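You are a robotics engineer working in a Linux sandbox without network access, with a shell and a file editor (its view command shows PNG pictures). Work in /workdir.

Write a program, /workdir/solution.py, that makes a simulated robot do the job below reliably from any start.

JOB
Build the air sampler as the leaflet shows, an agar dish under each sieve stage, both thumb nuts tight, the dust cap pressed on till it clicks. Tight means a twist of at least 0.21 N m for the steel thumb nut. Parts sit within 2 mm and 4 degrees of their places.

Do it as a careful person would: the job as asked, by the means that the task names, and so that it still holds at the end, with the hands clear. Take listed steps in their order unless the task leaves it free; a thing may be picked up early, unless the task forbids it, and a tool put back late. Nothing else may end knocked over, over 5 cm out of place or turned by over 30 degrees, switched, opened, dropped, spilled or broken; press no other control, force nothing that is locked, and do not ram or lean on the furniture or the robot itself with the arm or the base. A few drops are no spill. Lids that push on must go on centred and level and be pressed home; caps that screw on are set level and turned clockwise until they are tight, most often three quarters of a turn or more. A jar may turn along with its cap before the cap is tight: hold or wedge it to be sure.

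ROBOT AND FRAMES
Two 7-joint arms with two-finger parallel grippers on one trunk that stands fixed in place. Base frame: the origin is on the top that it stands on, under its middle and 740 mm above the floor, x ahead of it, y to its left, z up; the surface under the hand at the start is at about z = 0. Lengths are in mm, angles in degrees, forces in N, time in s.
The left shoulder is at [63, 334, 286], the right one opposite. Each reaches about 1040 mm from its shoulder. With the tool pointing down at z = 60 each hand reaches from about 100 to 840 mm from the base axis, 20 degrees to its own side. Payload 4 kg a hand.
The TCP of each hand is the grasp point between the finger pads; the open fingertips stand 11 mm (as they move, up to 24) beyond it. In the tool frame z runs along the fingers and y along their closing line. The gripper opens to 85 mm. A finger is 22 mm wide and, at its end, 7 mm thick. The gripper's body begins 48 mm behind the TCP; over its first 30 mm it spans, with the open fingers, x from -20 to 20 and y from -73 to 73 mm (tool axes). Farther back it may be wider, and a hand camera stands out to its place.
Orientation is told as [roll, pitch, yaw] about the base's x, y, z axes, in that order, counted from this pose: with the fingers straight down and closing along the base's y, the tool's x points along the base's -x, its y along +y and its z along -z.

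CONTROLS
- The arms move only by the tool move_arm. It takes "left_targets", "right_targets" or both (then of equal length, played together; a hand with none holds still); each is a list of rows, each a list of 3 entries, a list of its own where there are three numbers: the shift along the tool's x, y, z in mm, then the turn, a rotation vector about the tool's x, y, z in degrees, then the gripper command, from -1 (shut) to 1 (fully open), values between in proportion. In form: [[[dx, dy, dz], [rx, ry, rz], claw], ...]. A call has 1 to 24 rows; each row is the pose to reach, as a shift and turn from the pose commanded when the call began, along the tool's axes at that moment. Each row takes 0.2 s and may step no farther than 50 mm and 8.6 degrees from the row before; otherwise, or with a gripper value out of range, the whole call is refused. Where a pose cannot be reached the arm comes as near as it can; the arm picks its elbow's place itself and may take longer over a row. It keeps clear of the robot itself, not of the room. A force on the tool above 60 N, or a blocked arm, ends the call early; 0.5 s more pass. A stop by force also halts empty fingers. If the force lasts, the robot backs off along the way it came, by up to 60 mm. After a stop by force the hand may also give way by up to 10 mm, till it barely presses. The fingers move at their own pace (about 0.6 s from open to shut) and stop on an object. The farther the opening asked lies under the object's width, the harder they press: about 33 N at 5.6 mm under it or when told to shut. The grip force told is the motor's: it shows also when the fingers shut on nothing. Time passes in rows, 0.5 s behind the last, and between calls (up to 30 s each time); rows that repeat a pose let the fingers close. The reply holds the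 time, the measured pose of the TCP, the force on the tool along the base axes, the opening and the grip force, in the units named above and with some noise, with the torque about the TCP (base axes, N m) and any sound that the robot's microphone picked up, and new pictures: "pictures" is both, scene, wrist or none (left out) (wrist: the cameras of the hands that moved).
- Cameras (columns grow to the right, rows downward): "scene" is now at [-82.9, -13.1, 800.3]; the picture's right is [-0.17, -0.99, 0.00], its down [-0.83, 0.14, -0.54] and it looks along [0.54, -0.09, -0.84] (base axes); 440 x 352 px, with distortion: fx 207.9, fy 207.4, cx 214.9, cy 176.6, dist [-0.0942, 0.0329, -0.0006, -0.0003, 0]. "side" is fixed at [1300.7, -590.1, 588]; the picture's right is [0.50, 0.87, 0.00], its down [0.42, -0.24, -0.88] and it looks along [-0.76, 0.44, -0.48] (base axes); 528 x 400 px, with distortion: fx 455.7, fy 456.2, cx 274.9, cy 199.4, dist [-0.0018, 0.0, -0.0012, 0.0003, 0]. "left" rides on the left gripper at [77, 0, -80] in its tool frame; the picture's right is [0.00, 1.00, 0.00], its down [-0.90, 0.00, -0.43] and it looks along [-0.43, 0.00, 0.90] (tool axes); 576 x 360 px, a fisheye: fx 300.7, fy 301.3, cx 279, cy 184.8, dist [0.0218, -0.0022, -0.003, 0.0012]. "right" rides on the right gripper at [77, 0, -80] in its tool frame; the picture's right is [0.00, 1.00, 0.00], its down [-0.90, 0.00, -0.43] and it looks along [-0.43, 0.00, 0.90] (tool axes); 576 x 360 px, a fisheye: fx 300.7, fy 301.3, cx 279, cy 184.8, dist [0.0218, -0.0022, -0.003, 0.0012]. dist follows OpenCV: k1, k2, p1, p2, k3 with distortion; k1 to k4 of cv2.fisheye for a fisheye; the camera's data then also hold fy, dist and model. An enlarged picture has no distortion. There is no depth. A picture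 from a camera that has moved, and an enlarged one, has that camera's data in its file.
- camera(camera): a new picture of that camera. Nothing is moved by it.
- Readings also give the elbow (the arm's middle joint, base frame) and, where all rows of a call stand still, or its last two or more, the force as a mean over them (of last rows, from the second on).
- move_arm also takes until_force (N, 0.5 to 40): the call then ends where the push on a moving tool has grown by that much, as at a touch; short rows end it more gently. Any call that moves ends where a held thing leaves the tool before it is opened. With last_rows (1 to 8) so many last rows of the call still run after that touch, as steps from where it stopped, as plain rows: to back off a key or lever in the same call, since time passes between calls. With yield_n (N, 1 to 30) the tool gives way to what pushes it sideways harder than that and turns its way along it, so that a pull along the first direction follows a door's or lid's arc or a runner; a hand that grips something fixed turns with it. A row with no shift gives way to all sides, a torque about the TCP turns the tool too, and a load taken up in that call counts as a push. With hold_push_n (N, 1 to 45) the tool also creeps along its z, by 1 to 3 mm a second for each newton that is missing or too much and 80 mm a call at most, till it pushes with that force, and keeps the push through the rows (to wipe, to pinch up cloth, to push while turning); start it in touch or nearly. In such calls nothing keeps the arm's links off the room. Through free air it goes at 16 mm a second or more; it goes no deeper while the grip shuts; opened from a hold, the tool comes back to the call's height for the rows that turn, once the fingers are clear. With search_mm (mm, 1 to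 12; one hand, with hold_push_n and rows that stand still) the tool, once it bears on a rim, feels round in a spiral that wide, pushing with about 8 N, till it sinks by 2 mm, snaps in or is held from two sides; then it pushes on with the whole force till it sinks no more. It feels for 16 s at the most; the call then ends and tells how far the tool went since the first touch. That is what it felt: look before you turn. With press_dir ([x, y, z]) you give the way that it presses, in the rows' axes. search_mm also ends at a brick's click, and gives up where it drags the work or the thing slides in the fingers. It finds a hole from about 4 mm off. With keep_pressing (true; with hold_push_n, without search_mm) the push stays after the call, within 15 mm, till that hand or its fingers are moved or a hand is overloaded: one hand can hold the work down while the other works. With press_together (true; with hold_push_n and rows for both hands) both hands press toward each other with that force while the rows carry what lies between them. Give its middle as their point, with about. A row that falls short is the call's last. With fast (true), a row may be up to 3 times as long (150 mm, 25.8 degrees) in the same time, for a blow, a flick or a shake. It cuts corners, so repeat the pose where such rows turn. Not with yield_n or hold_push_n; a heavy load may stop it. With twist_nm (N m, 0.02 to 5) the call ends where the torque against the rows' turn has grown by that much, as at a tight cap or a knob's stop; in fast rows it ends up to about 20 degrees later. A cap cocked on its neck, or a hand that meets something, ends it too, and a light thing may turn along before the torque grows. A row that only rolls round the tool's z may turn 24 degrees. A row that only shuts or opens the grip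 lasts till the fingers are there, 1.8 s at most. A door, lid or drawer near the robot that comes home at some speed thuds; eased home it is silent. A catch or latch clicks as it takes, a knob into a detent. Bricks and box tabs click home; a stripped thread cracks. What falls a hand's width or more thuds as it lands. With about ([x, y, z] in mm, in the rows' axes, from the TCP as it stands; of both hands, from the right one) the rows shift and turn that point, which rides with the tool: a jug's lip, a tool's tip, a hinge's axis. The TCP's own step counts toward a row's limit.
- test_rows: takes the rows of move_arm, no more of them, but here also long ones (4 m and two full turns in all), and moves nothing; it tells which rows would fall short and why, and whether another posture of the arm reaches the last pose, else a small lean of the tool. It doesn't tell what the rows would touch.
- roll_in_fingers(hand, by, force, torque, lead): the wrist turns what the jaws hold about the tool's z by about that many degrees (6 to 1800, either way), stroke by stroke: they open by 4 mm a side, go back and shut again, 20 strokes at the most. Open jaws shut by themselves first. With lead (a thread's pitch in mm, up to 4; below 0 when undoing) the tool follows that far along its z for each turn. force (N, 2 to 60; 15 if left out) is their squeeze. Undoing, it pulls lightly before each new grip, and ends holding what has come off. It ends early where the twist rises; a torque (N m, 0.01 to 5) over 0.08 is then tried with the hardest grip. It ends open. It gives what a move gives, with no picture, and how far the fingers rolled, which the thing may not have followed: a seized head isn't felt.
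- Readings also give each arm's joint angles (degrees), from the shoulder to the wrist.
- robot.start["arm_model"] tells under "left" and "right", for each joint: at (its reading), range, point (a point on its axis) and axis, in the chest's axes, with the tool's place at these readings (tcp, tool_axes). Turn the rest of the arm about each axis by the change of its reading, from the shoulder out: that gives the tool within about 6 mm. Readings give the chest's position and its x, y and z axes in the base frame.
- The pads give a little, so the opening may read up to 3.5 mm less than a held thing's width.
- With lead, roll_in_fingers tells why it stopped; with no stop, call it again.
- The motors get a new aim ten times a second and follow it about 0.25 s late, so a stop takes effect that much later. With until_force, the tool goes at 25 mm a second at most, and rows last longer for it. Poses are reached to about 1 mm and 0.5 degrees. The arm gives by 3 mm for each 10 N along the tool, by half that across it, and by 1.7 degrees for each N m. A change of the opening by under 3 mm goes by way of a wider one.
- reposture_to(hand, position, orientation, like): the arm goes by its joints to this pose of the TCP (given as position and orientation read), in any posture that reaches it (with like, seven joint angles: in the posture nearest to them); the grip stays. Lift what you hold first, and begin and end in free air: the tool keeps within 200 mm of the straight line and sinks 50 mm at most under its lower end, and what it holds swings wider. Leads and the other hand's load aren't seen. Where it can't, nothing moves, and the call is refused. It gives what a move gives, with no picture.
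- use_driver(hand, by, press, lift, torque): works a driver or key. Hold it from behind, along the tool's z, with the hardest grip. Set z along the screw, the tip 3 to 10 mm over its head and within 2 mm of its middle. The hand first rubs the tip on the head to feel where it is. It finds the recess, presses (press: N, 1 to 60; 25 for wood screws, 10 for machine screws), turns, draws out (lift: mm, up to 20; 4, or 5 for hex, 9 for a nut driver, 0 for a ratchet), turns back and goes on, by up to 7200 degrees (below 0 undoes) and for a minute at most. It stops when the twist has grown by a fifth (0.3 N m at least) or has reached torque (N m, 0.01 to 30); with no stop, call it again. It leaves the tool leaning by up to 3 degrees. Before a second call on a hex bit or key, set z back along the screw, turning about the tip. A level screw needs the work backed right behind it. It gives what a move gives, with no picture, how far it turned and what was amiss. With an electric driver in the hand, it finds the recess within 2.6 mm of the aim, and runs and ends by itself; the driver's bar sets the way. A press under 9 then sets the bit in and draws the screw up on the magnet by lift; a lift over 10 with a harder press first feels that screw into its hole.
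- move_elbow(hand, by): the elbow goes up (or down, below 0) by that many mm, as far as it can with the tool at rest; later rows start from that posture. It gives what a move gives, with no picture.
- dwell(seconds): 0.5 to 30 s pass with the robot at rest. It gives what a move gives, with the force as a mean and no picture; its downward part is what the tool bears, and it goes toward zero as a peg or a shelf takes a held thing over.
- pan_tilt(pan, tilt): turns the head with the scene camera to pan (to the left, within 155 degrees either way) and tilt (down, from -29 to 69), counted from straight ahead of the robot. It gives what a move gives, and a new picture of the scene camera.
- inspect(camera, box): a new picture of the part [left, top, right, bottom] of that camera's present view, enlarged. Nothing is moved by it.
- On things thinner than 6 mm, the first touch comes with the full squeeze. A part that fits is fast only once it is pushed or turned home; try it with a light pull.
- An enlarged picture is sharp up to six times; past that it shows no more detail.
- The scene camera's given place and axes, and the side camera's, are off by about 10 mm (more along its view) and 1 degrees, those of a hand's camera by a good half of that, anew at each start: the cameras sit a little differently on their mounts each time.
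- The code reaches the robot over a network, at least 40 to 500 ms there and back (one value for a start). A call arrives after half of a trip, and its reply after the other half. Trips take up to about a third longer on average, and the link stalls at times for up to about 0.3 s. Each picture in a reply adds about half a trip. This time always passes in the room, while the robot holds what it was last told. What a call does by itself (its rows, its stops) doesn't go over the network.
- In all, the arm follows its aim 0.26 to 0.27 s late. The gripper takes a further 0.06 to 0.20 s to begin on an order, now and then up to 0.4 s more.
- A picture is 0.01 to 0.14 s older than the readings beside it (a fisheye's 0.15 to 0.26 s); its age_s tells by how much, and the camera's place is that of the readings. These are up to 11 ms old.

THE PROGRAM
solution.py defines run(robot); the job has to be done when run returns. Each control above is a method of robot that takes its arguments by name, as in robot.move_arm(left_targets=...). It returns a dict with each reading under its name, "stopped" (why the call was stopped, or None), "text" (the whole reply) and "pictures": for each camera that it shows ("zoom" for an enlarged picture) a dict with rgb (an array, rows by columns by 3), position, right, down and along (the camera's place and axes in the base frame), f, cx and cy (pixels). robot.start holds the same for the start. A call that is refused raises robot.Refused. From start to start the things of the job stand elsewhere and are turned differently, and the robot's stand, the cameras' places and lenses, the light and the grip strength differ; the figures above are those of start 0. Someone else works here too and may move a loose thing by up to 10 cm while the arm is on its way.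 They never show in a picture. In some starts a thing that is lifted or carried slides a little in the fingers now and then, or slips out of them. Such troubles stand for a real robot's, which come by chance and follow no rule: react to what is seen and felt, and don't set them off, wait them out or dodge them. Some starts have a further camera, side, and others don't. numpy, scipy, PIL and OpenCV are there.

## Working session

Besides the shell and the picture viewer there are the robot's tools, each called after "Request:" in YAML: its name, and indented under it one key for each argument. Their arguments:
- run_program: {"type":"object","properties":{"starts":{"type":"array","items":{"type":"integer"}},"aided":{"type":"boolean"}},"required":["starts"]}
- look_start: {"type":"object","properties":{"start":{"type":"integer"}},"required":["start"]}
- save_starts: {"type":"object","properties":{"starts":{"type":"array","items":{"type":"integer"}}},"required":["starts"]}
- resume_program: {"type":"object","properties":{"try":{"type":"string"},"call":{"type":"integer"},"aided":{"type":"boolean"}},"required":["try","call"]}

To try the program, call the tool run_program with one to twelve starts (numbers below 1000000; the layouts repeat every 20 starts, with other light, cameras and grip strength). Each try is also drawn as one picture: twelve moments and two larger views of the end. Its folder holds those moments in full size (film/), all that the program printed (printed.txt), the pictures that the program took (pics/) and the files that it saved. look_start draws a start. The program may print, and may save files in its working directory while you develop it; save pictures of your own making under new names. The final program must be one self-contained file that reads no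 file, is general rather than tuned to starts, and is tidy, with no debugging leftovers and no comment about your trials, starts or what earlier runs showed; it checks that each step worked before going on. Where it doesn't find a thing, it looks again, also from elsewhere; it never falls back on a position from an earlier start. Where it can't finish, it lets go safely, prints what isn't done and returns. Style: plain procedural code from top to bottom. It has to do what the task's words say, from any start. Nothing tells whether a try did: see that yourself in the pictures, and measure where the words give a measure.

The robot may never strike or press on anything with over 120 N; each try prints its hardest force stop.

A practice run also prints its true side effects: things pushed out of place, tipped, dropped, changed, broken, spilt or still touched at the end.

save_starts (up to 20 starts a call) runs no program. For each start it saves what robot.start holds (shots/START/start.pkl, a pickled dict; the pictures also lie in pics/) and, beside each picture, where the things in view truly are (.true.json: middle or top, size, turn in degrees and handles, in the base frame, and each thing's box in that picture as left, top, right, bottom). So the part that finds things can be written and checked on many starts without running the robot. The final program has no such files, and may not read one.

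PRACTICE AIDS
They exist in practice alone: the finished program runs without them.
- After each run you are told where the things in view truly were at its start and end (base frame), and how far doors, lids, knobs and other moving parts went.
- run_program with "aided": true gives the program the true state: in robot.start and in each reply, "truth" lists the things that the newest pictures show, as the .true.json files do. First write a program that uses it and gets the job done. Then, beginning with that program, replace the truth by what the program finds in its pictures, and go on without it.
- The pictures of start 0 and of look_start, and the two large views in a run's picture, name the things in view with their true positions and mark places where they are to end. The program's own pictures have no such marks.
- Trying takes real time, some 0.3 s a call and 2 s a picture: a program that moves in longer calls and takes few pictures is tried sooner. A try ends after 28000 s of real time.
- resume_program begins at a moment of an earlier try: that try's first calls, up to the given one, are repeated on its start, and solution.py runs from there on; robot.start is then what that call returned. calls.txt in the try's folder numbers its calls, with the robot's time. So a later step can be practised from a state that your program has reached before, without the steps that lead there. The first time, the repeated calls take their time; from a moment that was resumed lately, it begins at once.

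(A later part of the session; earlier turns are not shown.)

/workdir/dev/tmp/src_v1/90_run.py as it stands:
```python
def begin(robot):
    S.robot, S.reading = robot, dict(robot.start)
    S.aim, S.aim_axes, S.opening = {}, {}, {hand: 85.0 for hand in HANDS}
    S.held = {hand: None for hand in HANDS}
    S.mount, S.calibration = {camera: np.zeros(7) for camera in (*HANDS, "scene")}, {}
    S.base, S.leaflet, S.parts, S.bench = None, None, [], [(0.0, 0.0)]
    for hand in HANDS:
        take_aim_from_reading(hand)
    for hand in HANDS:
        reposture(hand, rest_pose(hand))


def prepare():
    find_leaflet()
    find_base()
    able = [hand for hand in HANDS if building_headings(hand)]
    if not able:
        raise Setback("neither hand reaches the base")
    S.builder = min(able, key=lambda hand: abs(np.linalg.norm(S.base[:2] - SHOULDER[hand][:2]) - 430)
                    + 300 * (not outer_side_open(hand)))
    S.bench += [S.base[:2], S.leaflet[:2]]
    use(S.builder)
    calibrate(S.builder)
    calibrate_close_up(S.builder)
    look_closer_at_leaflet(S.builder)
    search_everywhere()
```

```bash
cd /workdir; grep -n "fell short" dev/src/*.py; grep -n -B8 -A8 "fell short" runs/042_start213/printed.txt | cut -c1-220; grep -n -B8 -A8 "fell short" runs/042_start233/printed.txt | cut -c1-220
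```

```text
dev/src/30_move.py:114:        raise FellShort(f"the {hand} hand fell short of its goal")
111-#225 t552 locate yellow True [ 142.78 -567.41    0.      0.  ] sup 0.5 true- [0.22 0.41 0.   0.  ]
112-#226 t554 settle err [ 0.84  0.09  0.11 -0.09  0.  ]
113-   #227 t557.0 move_arm {'until_force': 7.0} stop:  p [141.2, -568.8, 26.0] F [1.0, -0.2, -0.3] T [-0.04, -0.01, 0.0] w 70.0 
114-#229 t560 picked [-5.44  0.   25.6 ] w 53.7 f 21.3
115-   #232 t570.1 move_elbow {'hand': 'right', 'by': 17.893113780273552} stop:  p [371.0, -179.9, 109.4] F [0.1, 0.7, 0.6] T [0.01, -0.02, 0.03] w 53.7 
116-   #234 t576.5 move_arm {'until_force': 3.0} stop: stopped in row 11 (right hand): the force on the tool changed by as much as p [225.9, 25.9, 26.1] F [0.7, -0.4, -0.1] T [0.01, -0.01, 0.02] w 53.7 
117-#236 t580 RELEASED stage [225.05  24.18   0.    65.21] [226.  26.  64.  65.   8.]
118-   #238 t584.9 move_elbow {'hand': 'right', 'by': 11.386445175942072} stop:  p [273.5, 77.7, 418.9] F [0.2, -0.2, 0.4] T [0.02, 0.01, 0.01] w 68.0 
119:the right hand fell short of its goal
120-#240 t592 CHECKPOINT RECOVER
121-#244 t604 APPROACH yellow  left [225.  24.  24. 300.   0.] open 70 skew 0  merit 40.9
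122-#245 t604 stock left [225.  24.] 125 15 missing 
123-#247 t607 locate yellow True [224.66  23.21   0.     0.  ] sup 0.74 true- [0.34 0.79 0.   0.  ]
124-#249 t613 settle err [-0.46 -1.01  0.67  0.4   0.  ]
125-   #250 t615.6 move_arm {'until_force': 7.0} stop:  p [223.5, 23.3, 26.2] F [-1.1, -0.9, 0.4] T [0.03, -0.02, 0.01] w 70.2 
126-#252 t619 picked [ 0.53  0.   26.4 ] w 53.6 f 21.0
127-#254 t623 load [-0.08  0.5  26.4 ] up [0. 0.] sup 0.62 true- [0.4  0.21 0.1  0.  ]
293-#514 t1193 settle err [ 0.43 -0.11 -0.54  0.33 -0.4 ]
294-   #515 t1194.8 move_arm {'until_force': 7.0} stop:  p [176.5, 103.7, 23.6] F [0.2, -1.1, -0.9] T [-0.01, 0.05, 0.01] w 50.1 
295-#517 t1198 picked [ 0.13  0.   23.7 ] w 33.9 f 30.0
296-#519 t1203 load [ 0.33 -0.77 24.47] up [ 0.1 -0.3] sup 0.59 true- [-0.27 -0.15  0.97 -0.02]
297-#520 t1205 settle err [ 0.37  0.2  -1.47 -0.05 -0.3 ]
298-   #521 t1209.4 move_arm {'until_force': np.float64(9.0)} stop: stopped in row 20 (left hand): the force on the tool changed by as much as  p [185.8, -149.9, 194.8] F [-0.1, 0.1, -1.3] T [0.0, -0.05, 0.0] w 33.9 
299-   #522 t1227.1 move_arm {'hold_push_n': np.float64(9.0), 'search_mm': 4.0} stop:  p [184.2, -150.7, 188.5] F [10.5, 3.2, 5.4] T [0.07, -0.13, -0.22] w 33.9 {'the left tool went since the first touch': [-1.7, -0.6, -
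300-#524 t1229 lowered True off [-0.67 -1.13 -1.57] seat [ 185.8  -150.03  165.5 ]
301:the left hand fell short of its goal
302-#526 t1233 CHECKPOINT RECOVER
303-#526 t1233 CHECKPOINT yoke
304-#527 t1236 APPROACH nut  left [340. -75.  27. 320.   0.] open 44 skew 0  merit 40.1
305-#528 t1236 stock left [340. -75.] 125 15 missing 
306-#530 t1239 locate nut True [339.1  -74.77   0.     0.  ] sup 0.59 true- [-0.1  -0.23  0.5   0.  ]
307-#531 t1241 settle err [ 0.3  -0.23 -0.07 -0.1  -0.3 ]
308-   #532 t1243.3 move_arm {'until_force': 7.0} stop:  p [339.6, -74.6, 26.3] F [-0.6, 0.2, -0.6] T [-0.02, 0.0, 0.04] w 44.1 
309-#534 t1246 picked [-0.32  0.   26.7 ] w 28.0 f 29.6
```

```bash
cd /workdir; cat dev/src/10_head.py dev/src/30_move.py
```

```text
"""Builds the air sampler: dishes and sieve stages, inlet cone, yoke, thumb nuts, dust cap.

Lengths are in mm and angles in degrees. A pose of a hand is [x, y, z, heading, lean]: the TCP,
the compass direction of the hand's camera, and how far the fingers lean out in that direction.
A place of a thing is [x, y, z, yaw, tip_x, tip_y]: the middle of its underside, its turn about
the vertical, and how far it is tipped about the base's x and y.
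"""
from collections import namedtuple
from contextlib import suppress
from itertools import islice, product
from types import SimpleNamespace

import cv2
import numpy as np
from scipy.optimize import least_squares
from scipy.spatial import ConvexHull
from scipy.spatial.transform import Rotation

HANDS = ("left", "right")
SIDE = {"left": 1, "right": -1}
SHOULDER = {"left": np.array([60.0, 330.0, 286.0]), "right": np.array([60.0, -330.0, 286.0])}
UPPER_ARM, FOREARM, WRIST_TO_TCP = 420.8, 314.3, 309.4
TOOL_DOWN = np.diag([-1.0, 1.0, -1.0])
CAMERA_IN_TOOL = np.array([77.0, 0.0, -80.0])
CAMERA_PITCH = 25.5
# The hand's palm, cable box, camera and camera housing, each by two corners in the tool frame.
HAND_BOXES = np.array([[(-20, -22, -78), (20, 22, -48)], [(-54, -15, -120), (-34, 15, -80)],
                       [(60, -14, -120), (98, 14, -80)], [(36, -46, -165), (78, 46, -143)]], float)
LOOK_BACK = 115.0
AMPLE_ROOM, TIGHT_ROOM = 22.0, 8.0
RIGHTING_LEAN, LEAST_LEAN = 58.0, -38.0
UP = np.array([0.0, 0.0, 1.0, 0.0, 0.0])
ALONG_X, ALONG_Y, ALONG_Z, ABOUT_Z = np.eye(6)[:4]

# The steps of the leaflet, from the base upward.
COLOURS = ("blue", "green", "yellow", "orange", "red")
STEPS = [name for colour in COLOURS for name in ("dish", colour)] + ["cone", "yoke", "nut", "nut", "cap"]

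# The sampler's base: its plate, the seat of the first stage, and the two tie rods.
PLATE_HALF, PLATE_TOP = (95.0, 50.0), 8.0
SEAT_Z, SPIGOT, STAGE_PITCH = 30.0, 5.0, 21.0
ROD_OFFSET, COLLAR_Z, NUT_Z, STUD_Z = 65.0, 165.5, 175.5, 184.0
SEATED_TWIST, TIGHT_TWIST, FIRM_TWIST = 0.1, 0.21, 0.33

# Per kind of part: outer radius, height, width between the pads, the fingertips' height above its underside
# as a rule and in a cramped spot, half of its straight length, and the least support that shows it.
Kind = namedtuple("Kind", "radius height width grip high_grip half_length least")
KINDS = {
    "dish": Kind(17.5, 13.0, 35.0, 6.5, 8.0, 0.0, 0.55),
    "stage": Kind(27.0, 26.0, 54.0, 4.0, 10.0, 0.0, 0.42),
    "cone": Kind(27.0, 56.0, 16.0, 33.0, 33.0, 0.0, 0.45),
    "yoke": Kind(17.0, 10.0, 34.0, 1.8, 5.0, 82.0, 0.45),
    "nut": Kind(14.0, 15.0, 28.0, 3.0, 10.0, 0.0, 0.55),
    "cap": Kind(12.0, 16.0, 23.5, 3.0, 10.0, 0.0, 0.5),
}

# Round things in section, over the top and back underneath: each corner's radius, height, and how clearly it shows.
SECTIONS = {
    "dish": [(0, 10, 0), (15.8, 10, 0), (16.4, 9.2, 1), (16.47, 12.8, 1), (17.5, 12.8, 1), (17.47, 0.4, 1),
             (16.6, 0, 1), (0, 0, 0)],
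    "stage": [(0, 21, 0), (18.06, 21, 0.5), (18.06, 25, 1), (19, 26, 1), (21.8, 26, 1), (22.8, 25, 1), (22.8, 21, 0.5),
              (26.2, 21, 0), (26.7, 20.5, 1), (26.7, 0.1, 1), (24.2, 0, 0.5), (23.2, 0.9, 1), (23.2, 16.5, 1),
              (0, 16.5, 0)],
    "seat": [(0, 30, 0), (18.06, 30, 0.5), (18.06, 33.9, 1), (19, 35, 1), (21.9, 35.1, 1), (22.9, 34.1, 1),
             (22.9, 30, 0.5), (27.7, 30.2, 1), (30.8, 26.8, 1), (30.8, 8, 0.5), (0, 8, 0)],
    "cone": [(5.4, 30, 0), (5.4, 55, 1), (5.9, 56, 1), (7, 56, 1), (7.95, 55, 1), (8, 30, 0.5), (13.95, 30, 1),
             (26.85, 12, 1), (26.8, 0, 1), (24.2, 0, 1), (23.2, 0.9, 0.5), (23.2, 8, 0), (20.8, 8, 1)],
    "cap": [(0, 16, 0), (11, 16, 1), (11.8, 14.8, 1), (11.75, 0.2, 1), (8.8, 0, 1), (8.1, 0.8, 0.5), (8.1, 12, 0.5),
            (0, 12, 0)],
    "nut": [(4.4, 14.7, 1), (5, 14.8, 1), (12.96, 14.9, 1), (13.85, 14, 0), (13.85, 5, 0), (12.96, 3.9, 1),
            (8.3, 3.9, 0), (8.3, 0, 1), (5.1, 0, 1), (4.45, 1.1, 1)],
}
# Oblong things as half length, half width and height, and the circles by which round ones are sought.
OBLONGS = {"yoke": (81.65, 16.9, 10.0), "base": (94.45, 49.45, 7.0)}
TOP_RINGS = {
    "dish": [(16.5, 13.0), (17.5, 13.0)],
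    "stage": [(18.1, 25.0), (19.0, 26.0), (21.8, 26.0), (22.8, 25.0), (26.5, 21.0)],
    "cone": [(14.0, 30.0), (5.5, 56.0), (7.5, 56.0)],
    "nut": [(13.2, 15.0), (4.5, 15.0)],
    "cap": [(11.4, 16.0)],
    "upturned dish": [(16.6, 13.0), (17.5, 13.0)],
    "upturned stage": [(23.2, 25.0), (26.7, 26.0)],
    "upturned nut": [(13.2, 11.0), (8.3, 15.0), (4.8, 15.0)],
    "upturned cap": [(8.5, 16.0), (11.75, 16.0)],
}

# The circle on each kind of part, as radius and height, on which its colour is read.
FACES = {"stage": (20.7, 26), "dish": (11, 10), "cone": (22, 20), "yoke": (13, 10), "nut": (9, 15), "cap": (8, 16)}
STAGE_HUES = {"blue": 215.0, "green": 140.0, "yellow": 52.0, "orange": 27.0, "red": 2.0}
# The coloured drawings on the leaflet: colour, and place along and up its leaning sheet.
LEAFLET_SPOTS = (("blue", -33, 228), ("green", 101, 228), ("yellow", -168, 139),
                 ("orange", -33, 140), ("red", 102, 140))
LEAFLET_SLOPE = 63.0
BENCH_TINT = np.array([0.92, 1.0, 1.05])
FAINT_EDGE = 5.0
EDGE_ERROR = 0.2
CLEAR_SUPPORT = 0.45

S = SimpleNamespace()


class Setback(Exception):
    """A step went wrong in a way that allows another attempt."""


class Blocked(Setback):
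    """No clear way was found, and nothing has moved."""


class FellShort(Setback):
    """The arm touched nothing, but could not reach its pose."""


class Hopeless(Exception):
    """Further attempts are of no use."""


# ---------------------------------------------------------------- moving

def note(reply):
    S.reading.update({key: value for key, value in reply.items() if key != "pictures"})
    S.clicked = S.clicked or any(sound in str(reply.get("heard")) for sound in ("snap", "click"))
    return reply


def measured(hand):
    """The TCP and the tool's axes as last read."""
    turn = Rotation.from_euler("xyz", S.reading[hand + "_orientation"], degrees=True)
    return np.array(S.reading[hand + "_position"], float), turn.as_matrix() @ TOOL_DOWN


def measured_pose(hand):
    position, axes = measured(hand)
    heading = bearing(axes[:, 1]) + 90
    lean = np.degrees(np.arctan2(axes[:, 2] @ compass(heading), -axes[2, 2]))
    return np.r_[position, heading, lean]


def take_aim_from_reading(hand):
    """After a stop the commanded pose is unknown: the measured one stands in for it."""
    S.aim[hand], S.aim_axes[hand], S.rests[hand] = measured_pose(hand), measured(hand)[1], 1


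def trim_aim(hand):
    """The arm comes to rest a little beside its commanded pose, so one reading only nudges the estimate of it."""
    S.rests[hand] = min(S.rests[hand] + 1, 5)
    position, axes = measured(hand)
    S.aim[hand][:3] += (position - S.aim[hand][:3]) / S.rests[hand]
    S.aim_axes[hand] = S.aim_axes[hand] @ rotation(turn_between(S.aim_axes[hand], axes) / S.rests[hand])


def arrived(hand, passing):
    """Whether the hand is at its commanded pose. At a passing halt it has not come to rest there yet."""
    position, axes = measured(hand)
    return (np.linalg.norm(position - S.aim[hand][:3]) < (15 if passing else 6)
            and np.linalg.norm(turn_between(axes, S.aim_axes[hand])) < 4)


def hold_as_placed(hand, part, place):
    position, axes = measured(hand)
    S.held[hand] = SimpleNamespace(part=part, origin=(place[:3] - position) @ axes, axes=axes.T @ place_axes(place))


def held_place(hand):
    held, (position, axes) = S.held[hand], measured(hand)
    turned = axes @ held.axes
    upright = turned[:, 2]
    return np.r_[position + axes @ held.origin, bearing(turned[:, 0]), np.degrees(np.arcsin([-upright[1], upright[0]]))]


def check_hold(hand, reply, way):
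    """Should the held part have left the fingers, notes where: some rows back on the way that the hand came."""
    if S.held[hand] is None:
        return
    part, width = S.held[hand].part, reply[hand + "_gripper_width"]
    if width < 0.7 * KINDS[part.kind].width:
        way = np.array(way)[:, :3] - measured(hand)[0]
        part.place = held_place(hand) + np.r_[way[max(np.linalg.norm(way, axis=1).argmin() - 3, 0)], 0.0, 0.0, 0.0]
        S.held[hand], S.stray = None, part
        raise Setback(f"the {part.name} has slipped out of the fingers")
    if part.kind == "stage" and width < KINDS["stage"].width - 6 and S.held[hand].origin[2] < fingertip(width) + 15:
        S.held[hand].origin[2] = fingertip(width) + 22
        raise Setback(f"the {part.name} stage has slid down and hangs by its rim")


def follow(hand, poses, opening=None, **options):
    """Plays the poses as rows. Gives the last reply; a stop leaves the remaining rows out."""
    if opening is not None:
        S.opening[hand] = float(np.clip(opening, 0, 85))
    poses, way, claw = list(poses), [S.aim[hand], *poses], S.opening[hand] / 42.5 - 1
    while True:
        rows, origin, axes = [], S.aim[hand][:3], S.aim_axes[hand]
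        while poses and len(rows) < 24:
            turn = turn_between(axes, tool_axes(poses[0]))
            if np.linalg.norm(turn) > 160:
                break
            S.aim[hand] = np.array(poses.pop(0))
            rows.append([(axes.T @ (S.aim[hand][:3] - origin)).tolist(), turn.tolist(), claw])
        S.aim_axes[hand] = tool_axes(S.aim[hand])
        reply = note(S.robot.move_arm(**{hand + "_targets": rows}, **options))
        if reply["stopped"]:
            take_aim_from_reading(hand)
        check_hold(hand, reply, way)
        if reply["stopped"] or not poses or not arrived(hand, passing=True):
            return reply


def paced(curve, speed=45.0):
    """Rows along a finely sampled curve of poses, easing in and out."""
    steps = np.diff(curve, axis=0)
    effort = np.maximum(np.linalg.norm(steps[:, :3], axis=1) / speed, np.hypot(steps[:, 3], steps[:, 4]) / 7.8)
    length = np.r_[0, np.cumsum(effort + 1e-9)]
    pace = np.ones(int(np.ceil(length[-1])) + 1)
    pace[[0, -1]] = 0.5
    marks = np.cumsum(pace) / pace.sum() * length[-1]
    return np.stack([np.interp(marks, length, values) for values in curve.T], -1)


def line(start, end, speed=45.0):
    end = np.r_[end[:3], start[3] + wrap(end[3] - start[3]), end[4]]
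    return paced(np.linspace(start, end, 2), speed)


def sweep(hand, poses, opening=None, passing=False):
    """Plays poses that are expected to touch nothing."""
    reply = follow(hand, list(poses) + [poses[-1]], opening)
    if reply["stopped"]:
        raise Setback(f"the {hand} arm was stopped: {reply['stopped']}")
    if not arrived(hand, passing):
        take_aim_from_reading(hand)
        raise FellShort(f"the {hand} hand fell short of its goal")
    if not passing:
        trim_aim(hand)


def glide(hand, pose, opening=None, speed=45.0):
    sweep(hand, line(S.aim[hand], pose, speed), opening)


def settle(hand, pose, within=0.5):
    """Goes to a pose exactly. The joints stick, and a dwindling circle round the pose frees them."""
    glide(hand, pose, speed=10.0)
    circle = np.c_[np.linspace(2.2, 0, 13)[:, None] * compass(np.arange(13) * 90.0), np.zeros((13, 2))]
    for _ in range(4):
        if np.linalg.norm(measured(hand)[0][:2] - pose[:2]) < within:
            break
        sweep(hand, pose + circle)


def feel_along(hand, pose, force, speed=5.0):
    """Straight to a pose, ending early at a touch. Tells whether it touched."""
    speed = max(speed, np.linalg.norm(pose[:3] - S.aim[hand][:3]) / 22)
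    return bool(follow(hand, line(S.aim[hand], pose, speed), until_force=force)["stopped"])


def set_fingers(hand, opening):
    return follow(hand, [S.aim[hand]] * 3, opening)


def swing_along(hand, path, lift=180.0):
    """How far the arm swings about its shoulder while the upper arm leans forward by less than the lift."""
    joints = posture(hand, path).joints
    return np.abs(np.diff(joints[:, 0])) @ (joints[1:, 1] < lift)


def overhang(points):
    """How far each point lies outside as much of the bench as is known."""
    sides = ConvexHull(S.bench).equations
    return np.maximum((points[:, :2] @ sides[:, :2].T + sides[:, 2]).max(1), 0)


def at_height(polar, height):
    """The polar pose at another height, drawn in towards the shoulder as far as the arm's length demands."""
    rise = height + WRIST_TO_TCP * np.cos(np.radians(polar[4])) - SHOULDER["left"][2]
    return np.r_[min(polar[0], np.sqrt(727.0 ** 2 - rise ** 2)), polar[1], height, polar[3:]]


def routes(hand, goal):
    """Ways to the goal that rise, swing about the shoulder and sink; the short, low ones first.

    A swing with the upper arm upright winds up the shoulder's joints, and so counts as longer.
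    A load is best carried low and over the bench.
    """
    start, end = to_polar(hand, S.aim[hand]), to_polar(hand, goal)
    floor = max(start[2], end[2])
    heights = [floor] + [z for z in (110, 150, 200, 240, 280, 330, 390)
                         if abs(z - floor) > 15 and z > min(start[2], end[2])]
    options = []
    for height in heights:
        first, last = at_height(start, height), at_height(end, height)
        vias = [[], [np.r_[first[:3], last[3:]]], [np.r_[last[:3], first[3:]]],
                [np.r_[first[:3], 0, first[4]], np.r_[last[:3], 0, last[4]]]]
        for radius in (170, 270, 420, 560):
            vias.append([np.r_[radius, (first[1:] + last[1:]) / 2]])
            for heading in (first[3], last[3], 0.0):
                vias.append([np.r_[radius, first[1:3], heading, first[4]], np.r_[radius, last[1:3], heading, last[4]]])
        ways = [(0, [first, *via, last]) for via in vias] + [(60, [first]), (60, [last])]
        for handicap, corners in ways:
            corners = [start, *corners, end]
            legs = [paced(from_polar(hand, np.linspace(a, b, 16)))
                    for a, b in zip(corners, corners[1:]) if np.abs(a - b).max() > 1e-6]
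            path = np.vstack(legs + [goal])
            cost = len(path) + handicap + 0.3 * swing_along(hand, path, 12.0) + 0.04 * height + 60 * (height < floor)
            if S.held[hand] is not None:
                cost += 0.1 * max(height, floor) + 0.6 * overhang(path).max()
            options.append((cost, path))
    return [path for _, path in sorted(options, key=lambda option: option[0])]


def plan_route(hand, goal, opening):
    """The best route with ample room, else a tight one in shorter rows, else None. Its ends may have less room."""
    things, held = obstacles(hand), S.held[hand]
    ends = np.array([S.aim[hand], goal])
    end_gaps = clearance(hand, ends, opening, things, held)
    for room, path in product((AMPLE_ROOM, TIGHT_ROOM), routes(hand, goal)):
        fine = np.repeat(path, 2, axis=0)[:-1]
        fine[1::2] += np.c_[np.diff(path[:, :3], axis=0), wrap(np.diff(path[:, 3:], axis=0))] / 2
        from_ends = np.linalg.norm(fine[:, None, :2] - ends[:, :2], axis=2)
        turned = np.abs(wrap(fine[:, None, 3] - ends[:, 3]))
        wanted = np.minimum(room, (end_gaps - 3 + (0.1 * from_ends + 0.2 * turned) * room / AMPLE_ROOM).min(1))
        leaving = np.linalg.norm(fine[:, :3] - ends[0, :3], axis=1) + turned[:, 0] < 20
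        if (posture(hand, fine).passable | leaving).all() and all(
                (clearance(hand, fine[rows], opening, things, held) >= wanted[rows]).all()
                for rows in (slice(0, None, 6), slice(None))):
            return path if room == AMPLE_ROOM else fine
    return None


def reposture(hand, pose):
    """Goes to a pose by the joints, with the elbow up."""
    orientation = Rotation.from_matrix(tool_axes(pose) @ TOOL_DOWN).as_euler("xyz", degrees=True)
    reply = note(S.robot.reposture_to(hand=hand, position=pose[:3].tolist(), orientation=orientation.tolist(),
                                      like=posture(hand, pose).joints.tolist()))
    S.aim[hand], S.aim_axes[hand], S.rests[hand] = np.array(pose), tool_axes(pose), 5
    if reply["stopped"]:
        take_aim_from_reading(hand)
        raise Setback(f"the {hand} arm was stopped: {reply['stopped']}")


def raise_elbow(hand, drift):
    """The arm lets its elbow drift sideways; the planning counts on it being up."""
    wanted, rolled = posture(hand, S.aim[hand]).elbow, abs(S.reading[hand + "_joint angles"][2])
    if np.linalg.norm(wanted - S.reading[hand + "_elbow"]) > drift or 30 < rolled < 90:
        note(S.robot.move_elbow(hand=hand, by=float(max(wanted[2] - S.reading[hand + "_elbow"][2], 10.0))))


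def take_route(hand, goal, opening=None):
    """Takes the hand to a pose round all that is known to be in the way. By the wall, the elbow is watched closely."""
    if opening is None:
        opening = S.opening[hand]
    path = plan_route(hand, goal, S.reading[hand + "_gripper_width"] if S.held[hand] else max(opening, S.opening[hand]))
    if path is None:
        raise Blocked(f"no clear way for the {hand} hand")
    rows, drift = (20, 110.0) if outer_side_open(hand) else (4, 35.0)
    halts = max(len(path) // rows, int(swing_along(hand, path) // 45))
    for index, piece in enumerate(np.array_split(path, halts + 1)):
        sweep(hand, piece, opening, passing=index < halts)
        raise_elbow(hand, drift)


def wound_up(hand):
    """Whether the rows have turned the arm right round, towards the limits of its joints."""
    return (np.abs(S.reading[hand + "_joint angles"])[[0, 2, 4]] > (170, 100, 130)).any()


def unwind(hand):
    """Turns the arm back by its joints, high above the bench. With a joint at its limit, it rises only bit by bit."""
    swing = np.clip(to_polar(hand, S.aim[hand])[1], -65, 65)
    for share, radius in product((1.0, 0.75, 0.5, 0.25, 0.0), (420.0, 360.0, 320.0)):
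        high = from_polar(hand, np.array([radius, share * swing, 420.0, 0.0, 0.0]))
        with suppress(Blocked, S.robot.Refused):
            with suppress(FellShort):
                take_route(hand, high)
            if S.aim[hand][2] > 300:
                reposture(hand, high)
                return


def travel(hand, goal, opening=None):
    """Takes a route to the pose, and sees to it that an empty hand arrives with its arm unwound."""
    take_route(hand, goal, opening)
    if S.held[hand] is None and wound_up(hand):
        unwind(hand)
        take_route(hand, goal)


def park(hand):
    if np.linalg.norm(S.aim[hand][:3] - rest_pose(hand)[:3]) > 5:
        travel(hand, rest_pose(hand))


def viewpoints(hand, target, ranges, leans=(-15, 0, 12, 25, 40, 55)):
    """Poses that have the target near the middle of the hand camera's picture."""
    grid = np.stack(np.meshgrid(np.arange(0.0, 360, 15), leans, ranges), -1).reshape(-1, 3)
    poses = np.c_[np.zeros((len(grid), 3)), grid[:, :2]]
    slant = np.radians(grid[:, 1:2] - CAMERA_PITCH + 4)
    sight = compass(grid[:, 0]) * np.sin(slant) - UP[:3] * np.cos(slant)
    poses[:, :3] = target[:3] - grid[:, 2:] * sight - tool_axes(poses) @ CAMERA_IN_TOOL
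    arm = posture(hand, poses)
    keep = arm.good & (arm.turned < 135) & (np.abs(arm.joints[:, 5]) < 100)
    return poses[keep], np.degrees(np.abs(slant[keep, 0])), grid[keep, 2]


def go_and_view(hand, target, ranges, heading=None, lean=0.0):
    """Moves to a clear viewpoint of the target: a steep one near by, or the nearest to a heading and lean."""
    poses, slants, spans = viewpoints(hand, target, ranges)
    if not len(poses):
        return False
    here = to_polar(hand, S.aim[hand])
    turns = np.array([abs(to_polar(hand, pose)[3] - here[3]) for pose in poses])
    costs = slants + 0.08 * spans + 0.1 * turns + 0.03 * np.linalg.norm(poses[:, :3] - S.aim[hand][:3], axis=1)
    if heading is not None:
        costs = np.abs(wrap(poses[:, 3] - heading)) + 0.7 * np.abs(poses[:, 4] - lean) + 0.2 * spans
    things, tries = obstacles(hand), 0
    for pose in poses[np.argsort(costs)]:
        if clearance(hand, pose[None], 85.0, things)[0] < 24:
            continue
        try:
            travel(hand, pose, 85.0)
            return True
        except Setback:
            tries += 1
            if tries == 4:
                break
    return False
```

```bash
cd /workdir; cat dev/src/60_handle.py
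```

```text
# ---------------------------------------------------------------- picking up

def backed_off(poses, distance):
    return poses - distance * np.concatenate([tool_axes(poses)[..., 2], 0 * poses[..., :2]], -1)


def foot_of(part):
    """Where the part would stand if it were set upright about the height at which the pads take it."""
    taken = (KINDS[part.kind].grip + 6) * UP[:3]
    return placed(taken, part.place) - taken


def grasp_poses(part, headings, lean, cramped=False):
    """Poses with the pads on the part's axis and the fingers' lowest corner at its gripping height.

    To right a part, the fingers also keep behind its far side, on which it is to be set down.
    """
    kind, side = KINDS[part.kind], -1 if lean < 0 else 1
    grip = kind.high_grip if cramped else kind.grip
    poses = np.c_[np.zeros((len(headings), 3)), headings, np.full(len(headings), lean)]
    axes = tool_axes(poses)
    ahead = -side * 11 * max(1 - abs(lean) / 45, 0) ** 2
    if lean == RIGHTING_LEAN:
        ahead = min(TOPPLED[part.kind].front - 2.5, 11) - 22 * np.cos(np.radians(lean))
    corner = foot_of(part) + grip * UP[:3] + ahead * compass(poses[:, 3])
    poses[:, :3] = corner + side * 11 * axes[..., 0] - fingertip(kind.width) * axes[..., 2]
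    return poses


def grasps(hand, part, lean, skew=0, cramped=False):
    """Clear grasps of the part with this lean, the roomiest first.

    Skew turns the fingers off the yoke's length. A cramped grasp takes the part high up, with little room to spare.
    """
    kind, things = KINDS[part.kind], obstacles(hand, [part], other_parked=True)
    headings = np.arange(0.0, 360, 5 if cramped else 10)
    if kind.half_length:
        headings = part.place[3] + np.unique([0] if lean == RIGHTING_LEAN else [skew, -skew, 180 + skew, 180 - skew])
    width = kind.width / np.cos(np.radians(skew)) + 22 * np.tan(np.radians(skew))
    found = []
    for pose in grasp_poses(part, headings, lean, cramped):
        way = np.array([backed_off(pose, distance) for distance in (0, 20, 45, 80, LOOK_BACK)] + [pose + 45 * UP])
        arm = posture(hand, way)
        if not arm.good.all():
            continue
        for spare in (8, 5) if cramped else (16, 8):
            gap = min(clearance(hand, way, width + spare, things).min(), clearance(hand, way[4:5], 85.0, things)[0])
            if gap > (0.5 if cramped else 4):
                found.append(SimpleNamespace(hand=hand, pose=pose, opening=width + spare, skew=skew, cramped=cramped,
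                                             merit=min(gap, 25) + spare - 0.06 * arm.turned[0] * (not cramped)))
                break
    return sorted(found, key=lambda grasp: -grasp.merit)


def spoilt(grasp):
    """Whether much the same grasp has failed twice."""
    return sum(other.hand == grasp.hand and other.pose[4] == grasp.pose[4]
               and abs(wrap(other.pose[3] - grasp.pose[3])) < 28
               and np.linalg.norm(other.pose[:3] - grasp.pose[:3]) < 15 for other in S.failed_grasps) > 1


def grasp_choices(part):
    """Grasps by preference: one that rights a toppled part, upright by the building hand, else the least leaning."""
    skews = (0, 15, 30, 42) if part.kind == "yoke" else (0,)
    options = list(product(HANDS, (0, 8, -8, 16, -16, 24, -24, 32, -32, 40, 48, 55), skews, (False, True)))
    if part.kind in TOPPLED and on_bench(part):
        options += [(hand, RIGHTING_LEAN, 0, False) for hand in HANDS]

    def effort(option):
        hand, lean, skew, cramped = option
        awkward = -20 if lean == RIGHTING_LEAN else abs(lean) + skew + 100 * cramped
        return awkward + (0 if hand == S.builder else 10 if outer_side_open(hand) else 200)

    for hand, lean, skew, cramped in sorted(options, key=effort):
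        yield from [grasp for grasp in grasps(hand, part, lean, skew, cramped) if not spoilt(grasp)][:3]


def approach(part):
    """Brings a hand to where it looks down its fingers at the part, and gives the grasp."""
    for grasp in islice(grasp_choices(part), 9):
        if grasp.hand not in S.calibration:
            search(grasp.hand)
        use(grasp.hand)
        try:
            travel(grasp.hand, backed_off(grasp.pose, LOOK_BACK), 85.0)
            return grasp
        except Blocked:
            continue
    if doubtful(part):
        forget(part)
    S.failed_grasps.clear()
    raise Setback(f"the {part.name} cannot be reached")


def close_up(hand, kind, place):
    size = KINDS[kind]
    return zoom(hand, place[:3] + size.height / 2 * UP[:3], max(size.radius, size.half_length, size.height / 2) + 14)


def wrong_side_up(view, kind, place):
    """Whether a close picture shows the part the other way up than its kind says."""
    if kind == "upturned dish":
        return not name_by_looks(view, kind, place)
    upturned, margin = "upturned " + kind, support(view, kind, place) - KINDS[kind].least
    if upturned not in kinds_sought() or not name_by_looks(view, upturned, place):
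        return False
    rival = support(view, upturned, fit(view, upturned, place, 2.5)) - KINDS[upturned].least
    return margin < (max(rival, 0.0) if kind == "dish" else rival)


def locate(hand, part, reach):
    """Measures the part's place in a close picture. Tells whether it is within reach of where it was thought."""
    view = close_up(hand, part.kind, part.place)
    place = fit(view, part.kind, part.place, reach, turn=4.0 * (KINDS[part.kind].half_length > 0))
    least = CLEAR_SUPPORT - 0.07 * on_bench(part) - 0.05 * (part.kind in TOPPLED)
    found = support(view, part.kind, place) > least and not wrong_side_up(view, part.kind, place)
    if found:
        part.place = place
    return found


def miss(hand, part):
    """Looks round for a part that is not where it was. A surely seen one that stands nowhere near may have toppled."""
    forget(part)
    if standing(part):
        search_near(hand, part.place)
    if not standing(part) or part.name in missing() and not doubtful(part):
        lose_track(part)
    raise Setback(f"the {part.name} is not where it was")


def pick_up(part):
    """Takes the part off the bench and gives the grasp by which it is held."""
    grasp, kind = approach(part), KINDS[part.kind]
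    hand, heading, lean = grasp.hand, grasp.pose[3], grasp.pose[4]
    if standing(part):
        take_stock(hand, part.place, 125)
    if not known(part) or not standing(part) and not locate(hand, part, 12):
        miss(hand, part)
    choices = [choice for choice in grasps(hand, part, lean, grasp.skew, grasp.cramped)
               if abs(wrap(choice.pose[3] - heading)) < 25]
    if not choices or KINDS[part.kind] is not kind:
        raise Setback(f"the {part.name} needs another grasp")
    grasp, yaw = choices[0], part.place[3]
    S.failed_grasps.append(grasp)
    for distance in (40 if part.kind == "cone" else 34, LOOK_BACK):
        glide(hand, backed_off(grasp.pose, distance), grasp.opening)
        if locate(hand, part, 12 if lying(part.kind) else 6):
            break
    else:
        miss(hand, part)
    heading = grasp.pose[3] + (wrap(2 * (part.place[3] - yaw)) / 2 if kind.half_length else 0)
    pose = grasp_poses(part, [heading], lean, grasp.cramped)[0]
    settle(hand, backed_off(pose, kind.height - kind.grip + 6), 1.2)
    if feel_along(hand, pose, 7.0, 3.0):
        raise Setback(f"the fingers met something on the way to the {part.name}")
    width = set_fingers(hand, 0.0)[hand + "_gripper_width"]
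    if not -4 < width - kind.width < (12 if grasp.skew else 2):
        raise Setback(f"the fingers closed to {width:.0f} mm on the {part.name}")
    hold_as_placed(hand, part, place_at(*foot_of(part), part.place[3] if lying(part.kind) else heading))
    S.held[hand].origin[1] = 0.0
    S.failed_grasps.clear()
    forget(part)
    glide(hand, pose + 30 * UP, speed=12.0)
    return grasp


# ---------------------------------------------------------------- putting down

def look_at_load(hand):
    """Measures how the part sits between the fingers. It counts as slid or tipped only if that fits clearly better."""
    kind, expected = S.held[hand].part.kind, held_place(hand)
    view, turn = close_up(hand, kind, expected), 3.0 * (kind in OBLONGS)
    tip = tipping(kind, measured(hand)[1][:, 1])
    place = fit(view, kind, expected, 2.5, turn=turn)
    place = better_of(view, kind, place, fit(view, kind, expected - 2 * ALONG_Z, 6.0, 6.0, turn / 3))
    if support(view, kind, place) < CLEAR_SUPPORT + 0.1:
        place = better_of(view, kind, place, fit(view, kind, expected - 2 * ALONG_Z, 5.0, 6.0, tip=tip))
    hold_as_placed(hand, S.held[hand].part, place)


def better_of(view, kind, plain, other):
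    return other if support(view, kind, other) > support(view, kind, plain) + 0.04 else plain


def carry_pose(held, spot, heading):
    """The pose that holds the part upright with its underside at the spot."""
    upright = held.axes[:, 2]
    lean = max(np.degrees(np.arctan2(upright[0], -upright[2])), LEAST_LEAN)
    pose = np.r_[0.0, 0.0, 0.0, heading, lean if abs(lean) > 1.0 else 0.0]
    pose[:3] = spot[:3] - tool_axes(pose) @ held.origin
    return pose


def tip_forward(held):
    """Has a toppled part carried, and so set down, a quarter turn nearer to upright."""
    lie = TOPPLED[held.part.kind]
    held.part.kind, held.origin, held.axes = lie.righted, held.origin + held.axes @ lie.origin, held.axes @ lie.axes
    if lie.righted in TOPPLED:
        held.axes = held.axes @ TOPPLED[lie.righted].axes.T
        held.origin = held.origin - held.axes @ TOPPLED[lie.righted].origin


def release(hand, z):
    """Lets go of the part, which stands at this height, and lifts the fingers off it."""
    part, place = S.held[hand].part, held_place(hand)
    part.place, S.held[hand] = place_at(*place[:2], z, place[3]), None
    S.parts.append(part)
    set_fingers(hand, S.reading[hand + "_gripper_width"] + 14)
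    glide(hand, S.aim[hand] + 38 * UP, speed=15.0)


def free_spots(hand):
    """Free spots on the bench for the held part, with headings, where it can be righted or else be taken upright."""
    held, things = S.held[hand], obstacles(hand)
    kind, opening = KINDS[held.part.kind], S.reading[hand + "_gripper_width"] + 14
    takers, leans = ({S.builder, hand}, (RIGHTING_LEAN, 0)) if held.part.kind in TOPPLED else ({S.builder}, (0,))
    spots = lattice((-100, -600, 0), (900, 600, 0), 25)[:, :3]
    spots = spots[overhang(spots) == 0]
    room = distances(spots + 5 * UP[:3], things).min(1) - max(kind.radius, kind.half_length)
    costs = (0.15 * np.abs(np.linalg.norm(spots - SHOULDER[S.builder] * [1, 1, 0], axis=1) - 430)
             + 0.03 * np.linalg.norm(spots - S.aim[hand][:3], axis=1) - np.minimum(room, 55))
    spots = [spots[i] for i in np.argsort(costs) if room[i] > 8]
    for lean in leans:
        offered = []
        for spot, turn in product(spots, (0, 30, -30, 60, -60, 90, -90, 120, -120)):
            if len(offered) == 5 or any(np.linalg.norm(spot - other) < 60 for other in offered):
                continue
            pose = carry_pose(held, spot, bearing(spot - SHOULDER[hand]) + turn)
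            way, yaw = np.array([pose, pose + 60 * UP]), bearing(tool_axes(pose) @ held.axes[:, 0])
            there = SimpleNamespace(kind=held.part.kind, place=place_at(*spot, yaw))
            if (posture(hand, way).good.all() and clearance(hand, way, opening, things, held).min() > 10
                    and any(grasps(taker, there, lean) for taker in takers)):
                offered.append(spot)
                yield spot, pose[3]


def set_aside(hand):
    """Puts the held part down on a free piece of bench or, with no way to one, on what is right below it."""
    for spot, heading in free_spots(hand):
        try:
            travel(hand, carry_pose(S.held[hand], spot + 16 * UP[:3], heading))
        except Blocked:
            continue
        feel_along(hand, carry_pose(S.held[hand], spot - 8 * UP[:3], heading), 3.0, 2.0)
        release(hand, 0.0)
        return
    part = S.held[hand].part
    feel_along(hand, S.aim[hand] - (held_place(hand)[2] + 8) * UP, 3.0, 2.0)
    release(hand, held_place(hand)[2])
    lose_track(part)
    raise Setback(f"there is no free spot for the {part.name}")
```

```bash
cd /workdir; cat dev/src/70_build.py dev/src/90_run.py
```

```text
# ---------------------------------------------------------------- building

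def building_headings(hand):
    """The headings in which the hand fits down between the tie rods, the easiest first."""
    headings = S.base[3] + np.array([40.0, -40.0, 140.0, -140.0])
    arms = [posture(hand, np.array([np.r_[S.base[:2], z, heading, 0] for z in (50, 150, 250)])) for heading in headings]
    return [headings[i] for i in np.argsort([arm.turned[0] for arm in arms]) if arms[i].good.all()]


def fitted(kind):
    return [part for part in S.parts if part.fitted and part.kind == kind]


def seat_for(kind):
    """Where the next part of this kind belongs, how far above that it first meets something, and the hand's heading."""
    hand, stages = S.builder, fitted("stage")
    below = stages[-1].place if stages else S.base
    heading = building_headings(hand)[0]
    if kind in ("dish", "stage", "cone"):
        centre = below[:2] + np.clip(S.base[:2] - below[:2], -0.5, 0.5)
        return np.r_[centre, SEAT_Z + STAGE_PITCH * len(stages)], 5.0 if kind == "dish" else 13.0, heading
    cone = fitted("cone")[0]
    along = min((S.base[3], S.base[3] + 180), key=lambda turn: posture(hand, np.r_[S.base[:2], 190, turn, 0]).turned)
    if kind == "yoke":
        return np.r_[(cone.place[:2] + S.base[:2]) / 2, COLLAR_Z], 26.0, along
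    if kind == "nut":
        rod = rod_places()[len(fitted("nut"))]
        return np.r_[rod[:2], NUT_Z], 9.0, bearing(rod - SHOULDER[hand]) + 100
    return np.r_[cone.place[:2], cone.place[2] + KINDS["cone"].height - 12], 12.0, heading


def in_place(part):
    """Whether the part sits level in its place; a nut or the cap need only rest there, to be turned or pressed home."""
    if part.kind in TOPPLED:
        return False
    kind, (seat, entry, heading) = KINDS[part.kind], seat_for(part.kind)
    above = part.place[2] - seat[2] - (entry if part.kind in ("nut", "cap") else 0)
    askew = abs(wrap(2 * (part.place[3] - heading))) / 2 if kind.half_length else 0
    return (np.linalg.norm(part.place[:2] - seat[:2]) < 2.5 and part.place[2] > seat[2] - 2.5 and above < 1.5
            and askew < 4 and kind.radius * np.radians(np.hypot(*part.place[4:])) < 1.3)


def ease_off(hand):
    """Takes the push off what the hand bears on: the arm gives by 0.3 mm for each newton."""
    take_aim_from_reading(hand)
    for _ in range(3):
        push = S.reading[hand + "_contact_force"][2]
        if abs(push) > 3.0:
            follow(hand, [S.aim[hand] + 0.3 * push * UP] * 2)
            take_aim_from_reading(hand)


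def line_up(hand, seat, entry, heading):
    """Holds the part just over where it first meets something, and gives the pose that has it on its seat."""
    look_at_load(hand)
    pose = carry_pose(S.held[hand], seat, heading)
    settle(hand, pose + (entry + 2.5) * UP)
    return pose


def lower_onto(hand, seat, pose):
    """Lowers the held part onto its seat, feeling round for it if need be. Tells whether it got there.

    The yoke may bind on the studs while it is held, and slides home once it is let go.
    """
    push = np.clip(0.4 * S.reading[hand + "_gripper_force"], 5.0, 9.0)
    feel_along(hand, pose - 6 * UP, push, 1.0)
    bound = S.held[hand].part.kind == "yoke"
    if held_place(hand)[2] - seat[2] > (4.0 if bound else 1.3):
        follow(hand, [S.aim[hand]] * 4, hold_push_n=push, search_mm=4.0)
    home = held_place(hand)[2] - seat[2] < (8.0 if bound else 1.3)
    ease_off(hand)
    return home


def turned_clockwise(pose, angles):
    return pose - np.asarray(angles, float)[..., None] * [0.0, 0.0, 0.0, 1.0, 0.0]


def start_thread(hand, seat, pose):
    """Sets the held nut on its stud and turns it under a light push. Tells whether it then holds against a pull."""
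    if not feel_along(hand, pose + 3 * UP, 4.0, 0.7):
        return False
    for half in np.split(turned_clockwise(S.aim[hand], np.linspace(7.5, 210, 28)), 2):
        if follow(hand, half, hold_push_n=4.0, twist_nm=0.15)["stopped"]:
            break
    ease_off(hand)
    holds = feel_along(hand, S.aim[hand] + 11 * UP, 4.0, 0.5)
    ease_off(hand)
    return holds


def press_on(hand, seat, pose):
    """Presses the held cap onto the inlet, no harder than the grip bears. Tells whether it went down on it."""
    S.clicked = False
    feel_along(hand, pose - 9 * UP, 17.0, 1.2)
    home = held_place(hand)[2] - seat[2] < 1.5
    ease_off(hand)
    return home


def put_in_place(hand):
    """Fits the held part, lets go of it, and looks whether it sits where it should."""
    part = S.held[hand].part
    seat, entry, heading = seat_for(part.kind)
    fit_on = {"nut": start_thread, "cap": press_on}.get(part.kind, lower_onto)
    for _ in range(3):
        travel(hand, carry_pose(S.held[hand], seat + (entry + 12) * UP[:3], heading))
        if fit_on(hand, seat, line_up(hand, seat, entry, heading)):
            break
        glide(hand, S.aim[hand] + (seat[2] + entry + 12 - held_place(hand)[2]) * UP, speed=8.0)
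    else:
        raise Setback(f"the {part.name} does not go into its place")
    if part.kind == "nut":
        release(hand, held_place(hand)[2])
    else:
        release(hand, seat[2])
        if not (locate(hand, part, 4) and in_place(part)):
            lose_track(part)
            raise Setback(f"the {part.name} is not in its place")
    part.fitted = True


def choose(name):
    """The loose part of this name to take next: a surely seen one near the base that has given no trouble."""
    if name not in [part.name for part in loose_parts()]:
        search_everywhere(name)
    parts = [part for part in loose_parts() if part.name == name]
    if not parts:
        raise Hopeless(f"no {name} is to be seen")
    return min(parts, key=lambda part: np.linalg.norm(part.place[:2] - S.base[:2]) + 200 * part.failures
               + 600 * doubtful(part) + 5000 * standing(part))


def room_to_grasp(part):
    grasp = next(grasp_choices(part), None)
    return 0.0 if grasp is None else grasp.merit if grasp.cramped else np.inf


def hemmed_in(part):
    """Whether the part would be harder to grasp once the yoke is fitted."""
    parts, now = S.parts, room_to_grasp(part)
    yoke = SimpleNamespace(kind="yoke", place=S.base + COLLAR_Z * ALONG_Z, fitted=True)
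    S.parts = [other for other in parts if other.kind != "yoke"] + [yoke]
    later = room_to_grasp(part)
    S.parts = parts
    return later < now


def make_room():
    for part in loose_parts():
        if part.kind in ("nut", "cap") and part.failures < 2 and hemmed_in(part):
            part.failures += 1
            set_aside(pick_up(part).hand)


def fetch_and_fit(name):
    """Takes a part to its place. One that is toppled, or awkward for the building hand, is first put right."""
    part = choose(name)
    part.failures += 1
    if in_place(part):
        part.fitted = True
        return
    for _ in range(7):
        level = standing(part)
        grasp = pick_up(part)
        if level and grasp.hand == S.builder and grasp.pose[4] == 0 and not grasp.cramped:
            put_in_place(grasp.hand)
            return
        if grasp.pose[4] == RIGHTING_LEAN:
            tip_forward(S.held[grasp.hand])
        set_aside(grasp.hand)
    raise Setback(f"the {name} cannot be taken upright")


def press_top(hand, part, force):
    """Presses on a fitted part with the shut fingers, and notes how high it stands."""
    reach = KINDS[part.kind].height + fingertip(0.0)
    top = np.r_[part.place[:2], part.place[2] + reach, bearing(part.place[:3] - SHOULDER[hand]), 0.0]
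    travel(hand, top + 20 * UP)
    set_fingers(hand, 0.0)
    if not feel_along(hand, top - 18 * UP, force, 1.2):
        raise Setback(f"the {part.name} is not where it was fitted")
    ease_off(hand)
    part.place[2] = measured(hand)[0][2] - reach
    glide(hand, S.aim[hand] + 25 * UP, speed=10.0)


def tighten(hand, pose):
    """Turns the nut between the fingers on in small steps, and gives the greatest twist that it bore."""
    twist = 0.0
    for angle in np.arange(3.0, 61, 3):
        twist = max(twist, follow(hand, [turned_clockwise(pose, angle)] * 2)[hand + "_torque"][2])
        if twist > FIRM_TWIST:
            break
    return twist


def screw_home(index):
    """Runs a nut down its stud stroke by stroke, tightens it, and feels whether it sits on the yoke.

    Fingers that slip on the knurl before the twist is firm still take the nut a little farther with each stroke.
    """
    hand, nut, rod = S.builder, fitted("nut")[index], rod_places()[index]
    low = SimpleNamespace(kind="nut", place=place_at(*rod[:2], NUT_Z + 1.5))
    pose, opening = grasp_poses(low, [bearing(rod - SHOULDER[hand]) + 75], 0)[0], KINDS["nut"].width + 11
    travel(hand, pose + 30 * UP, opening)
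    settle(hand, pose + 22 * UP, 0.8)
    if feel_along(hand, pose, 7.0, 3.0):
        raise Setback("the fingers met something on the way to the nut")
    twists, seated = [0.0], nut.place[2] < NUT_Z + 1.5
    for stroke in range(30):
        glide(hand, pose)
        if abs(set_fingers(hand, 0.0)[hand + "_gripper_width"] - KINDS["nut"].width) > 4:
            raise Setback("the nut is not between the fingers")
        if seated:
            twists.append(tighten(hand, pose))
            seated = twists[-1] > SEATED_TWIST
        else:
            reply = follow(hand, turned_clockwise(pose, np.linspace(0, 150, 21)), twist_nm=SEATED_TWIST)
            seated = bool(reply["stopped"]) or stroke > 14
        set_fingers(hand, opening)
        if max(twists) > FIRM_TWIST or sum(twist > TIGHT_TWIST for twist in twists) >= 5:
            break
    glide(hand, S.aim[hand] + 32 * UP, speed=12.0)
    press_top(hand, nut, 3.0)
    if max(twists) <= TIGHT_TWIST or nut.place[2] > NUT_Z + 1.5:
        raise Setback("the nut is not tight on the yoke")
    print(f"nut {index + 1} is tight: it bears {max(twists):.2f} N m")


def press_home():
    """Presses harder on the cap if it has not clicked yet."""
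    if not S.clicked:
        press_top(S.builder, fitted("cap")[0], 35.0)
    if not S.clicked:
        raise Setback("the cap has not clicked")
    print("the cap has clicked")


# ---------------------------------------------------------------- recovering

def withdraw(hand):
    """Frees the hand from whatever its fingers stand round or on."""
    take_aim_from_reading(hand)
    if clearance(hand, S.aim[hand][None], 85.0, obstacles(hand))[0] < 15:
        if S.held[hand] is None:
            set_fingers(hand, max(S.opening[hand], S.reading[hand + "_gripper_width"] + 10))
        glide(hand, backed_off(S.aim[hand], 45), speed=10.0)


def recover():
    """After a setback: frees the hands, puts down what they hold, and finds what has fallen."""
    for hand in HANDS:
        withdraw(hand)
        if wound_up(hand):
            unwind(hand)
        if S.held[hand] is not None:
            set_aside(hand)
    if S.stray is not None:
        find_stray()


def persist(step, *arguments, attempts=8):
    """Carries out a step, starting afresh after each setback."""
    for attempt in range(attempts):
        try:
            if attempt:
                recover()
            return step(*arguments)
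        except (Setback, S.robot.Refused) as setback:
            print(setback)
    raise Hopeless("too many setbacks")


# ---------------------------------------------------------------- the job

def begin(robot):
    S.robot, S.reading = robot, dict(robot.start)
    S.lens = robot.start["pictures"]
    S.aim, S.aim_axes, S.rests, S.opening = {}, {}, {}, {hand: 85.0 for hand in HANDS}
    S.held, S.stray, S.fallen, S.failed_grasps, S.clicked = {hand: None for hand in HANDS}, None, [], [], False
    S.mount, S.calibration = {camera: np.zeros(7) for camera in (*HANDS, "scene")}, {}
    S.base, S.leaflet, S.parts, S.bench = None, None, [], [(0.0, 0.0)]
    for hand in HANDS:
        take_aim_from_reading(hand)


def raise_arms():
    for hand in HANDS:
        reposture(hand, rest_pose(hand))


def choose_builder():
    able = [hand for hand in HANDS if building_headings(hand)]
    if not able:
        raise Setback("neither hand reaches the base")
    S.builder = min(able, key=lambda hand: abs(np.linalg.norm(S.base[:2] - SHOULDER[hand][:2]) - 430)
                    + 300 * (not outer_side_open(hand)))
    S.bench += [S.base[:2], S.leaflet[:2]]


def prepare():
    """Finds the leaflet, the base and the parts, and calibrates the building hand's camera."""
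    for step in (raise_arms, find_leaflet, find_base, choose_builder):
        persist(step, attempts=2)
    for step in (use, calibrate, calibrate_close_up, look_closer_at_leaflet):
        persist(step, S.builder, attempts=3)
    search_everywhere()


def clear_hands():
    recover()
    for hand in HANDS:
        park(hand)


def run(robot):
    begin(robot)
    work = [(f"fit the {name}", fetch_and_fit, name) for name in STEPS[:-1]]
    work.insert(STEPS.index("yoke"), ("move what the yoke would hem in", make_room))
    work += [(f"tighten nut {index + 1}", screw_home, index) for index in (0, 1, 0)]
    work += [("fit the cap", fetch_and_fit, "cap"), ("press the cap till it clicks", press_home)]
    try:
        prepare()
        while work:
            persist(*work[0][1:])
            work.pop(0)
    except Hopeless as reason:
        print(f"Not done ({reason}):", ", ".join(step[0] for step in work))
    try:
        persist(clear_hands, attempts=3)
    except Hopeless:
        print("Not done: park the hands")
```

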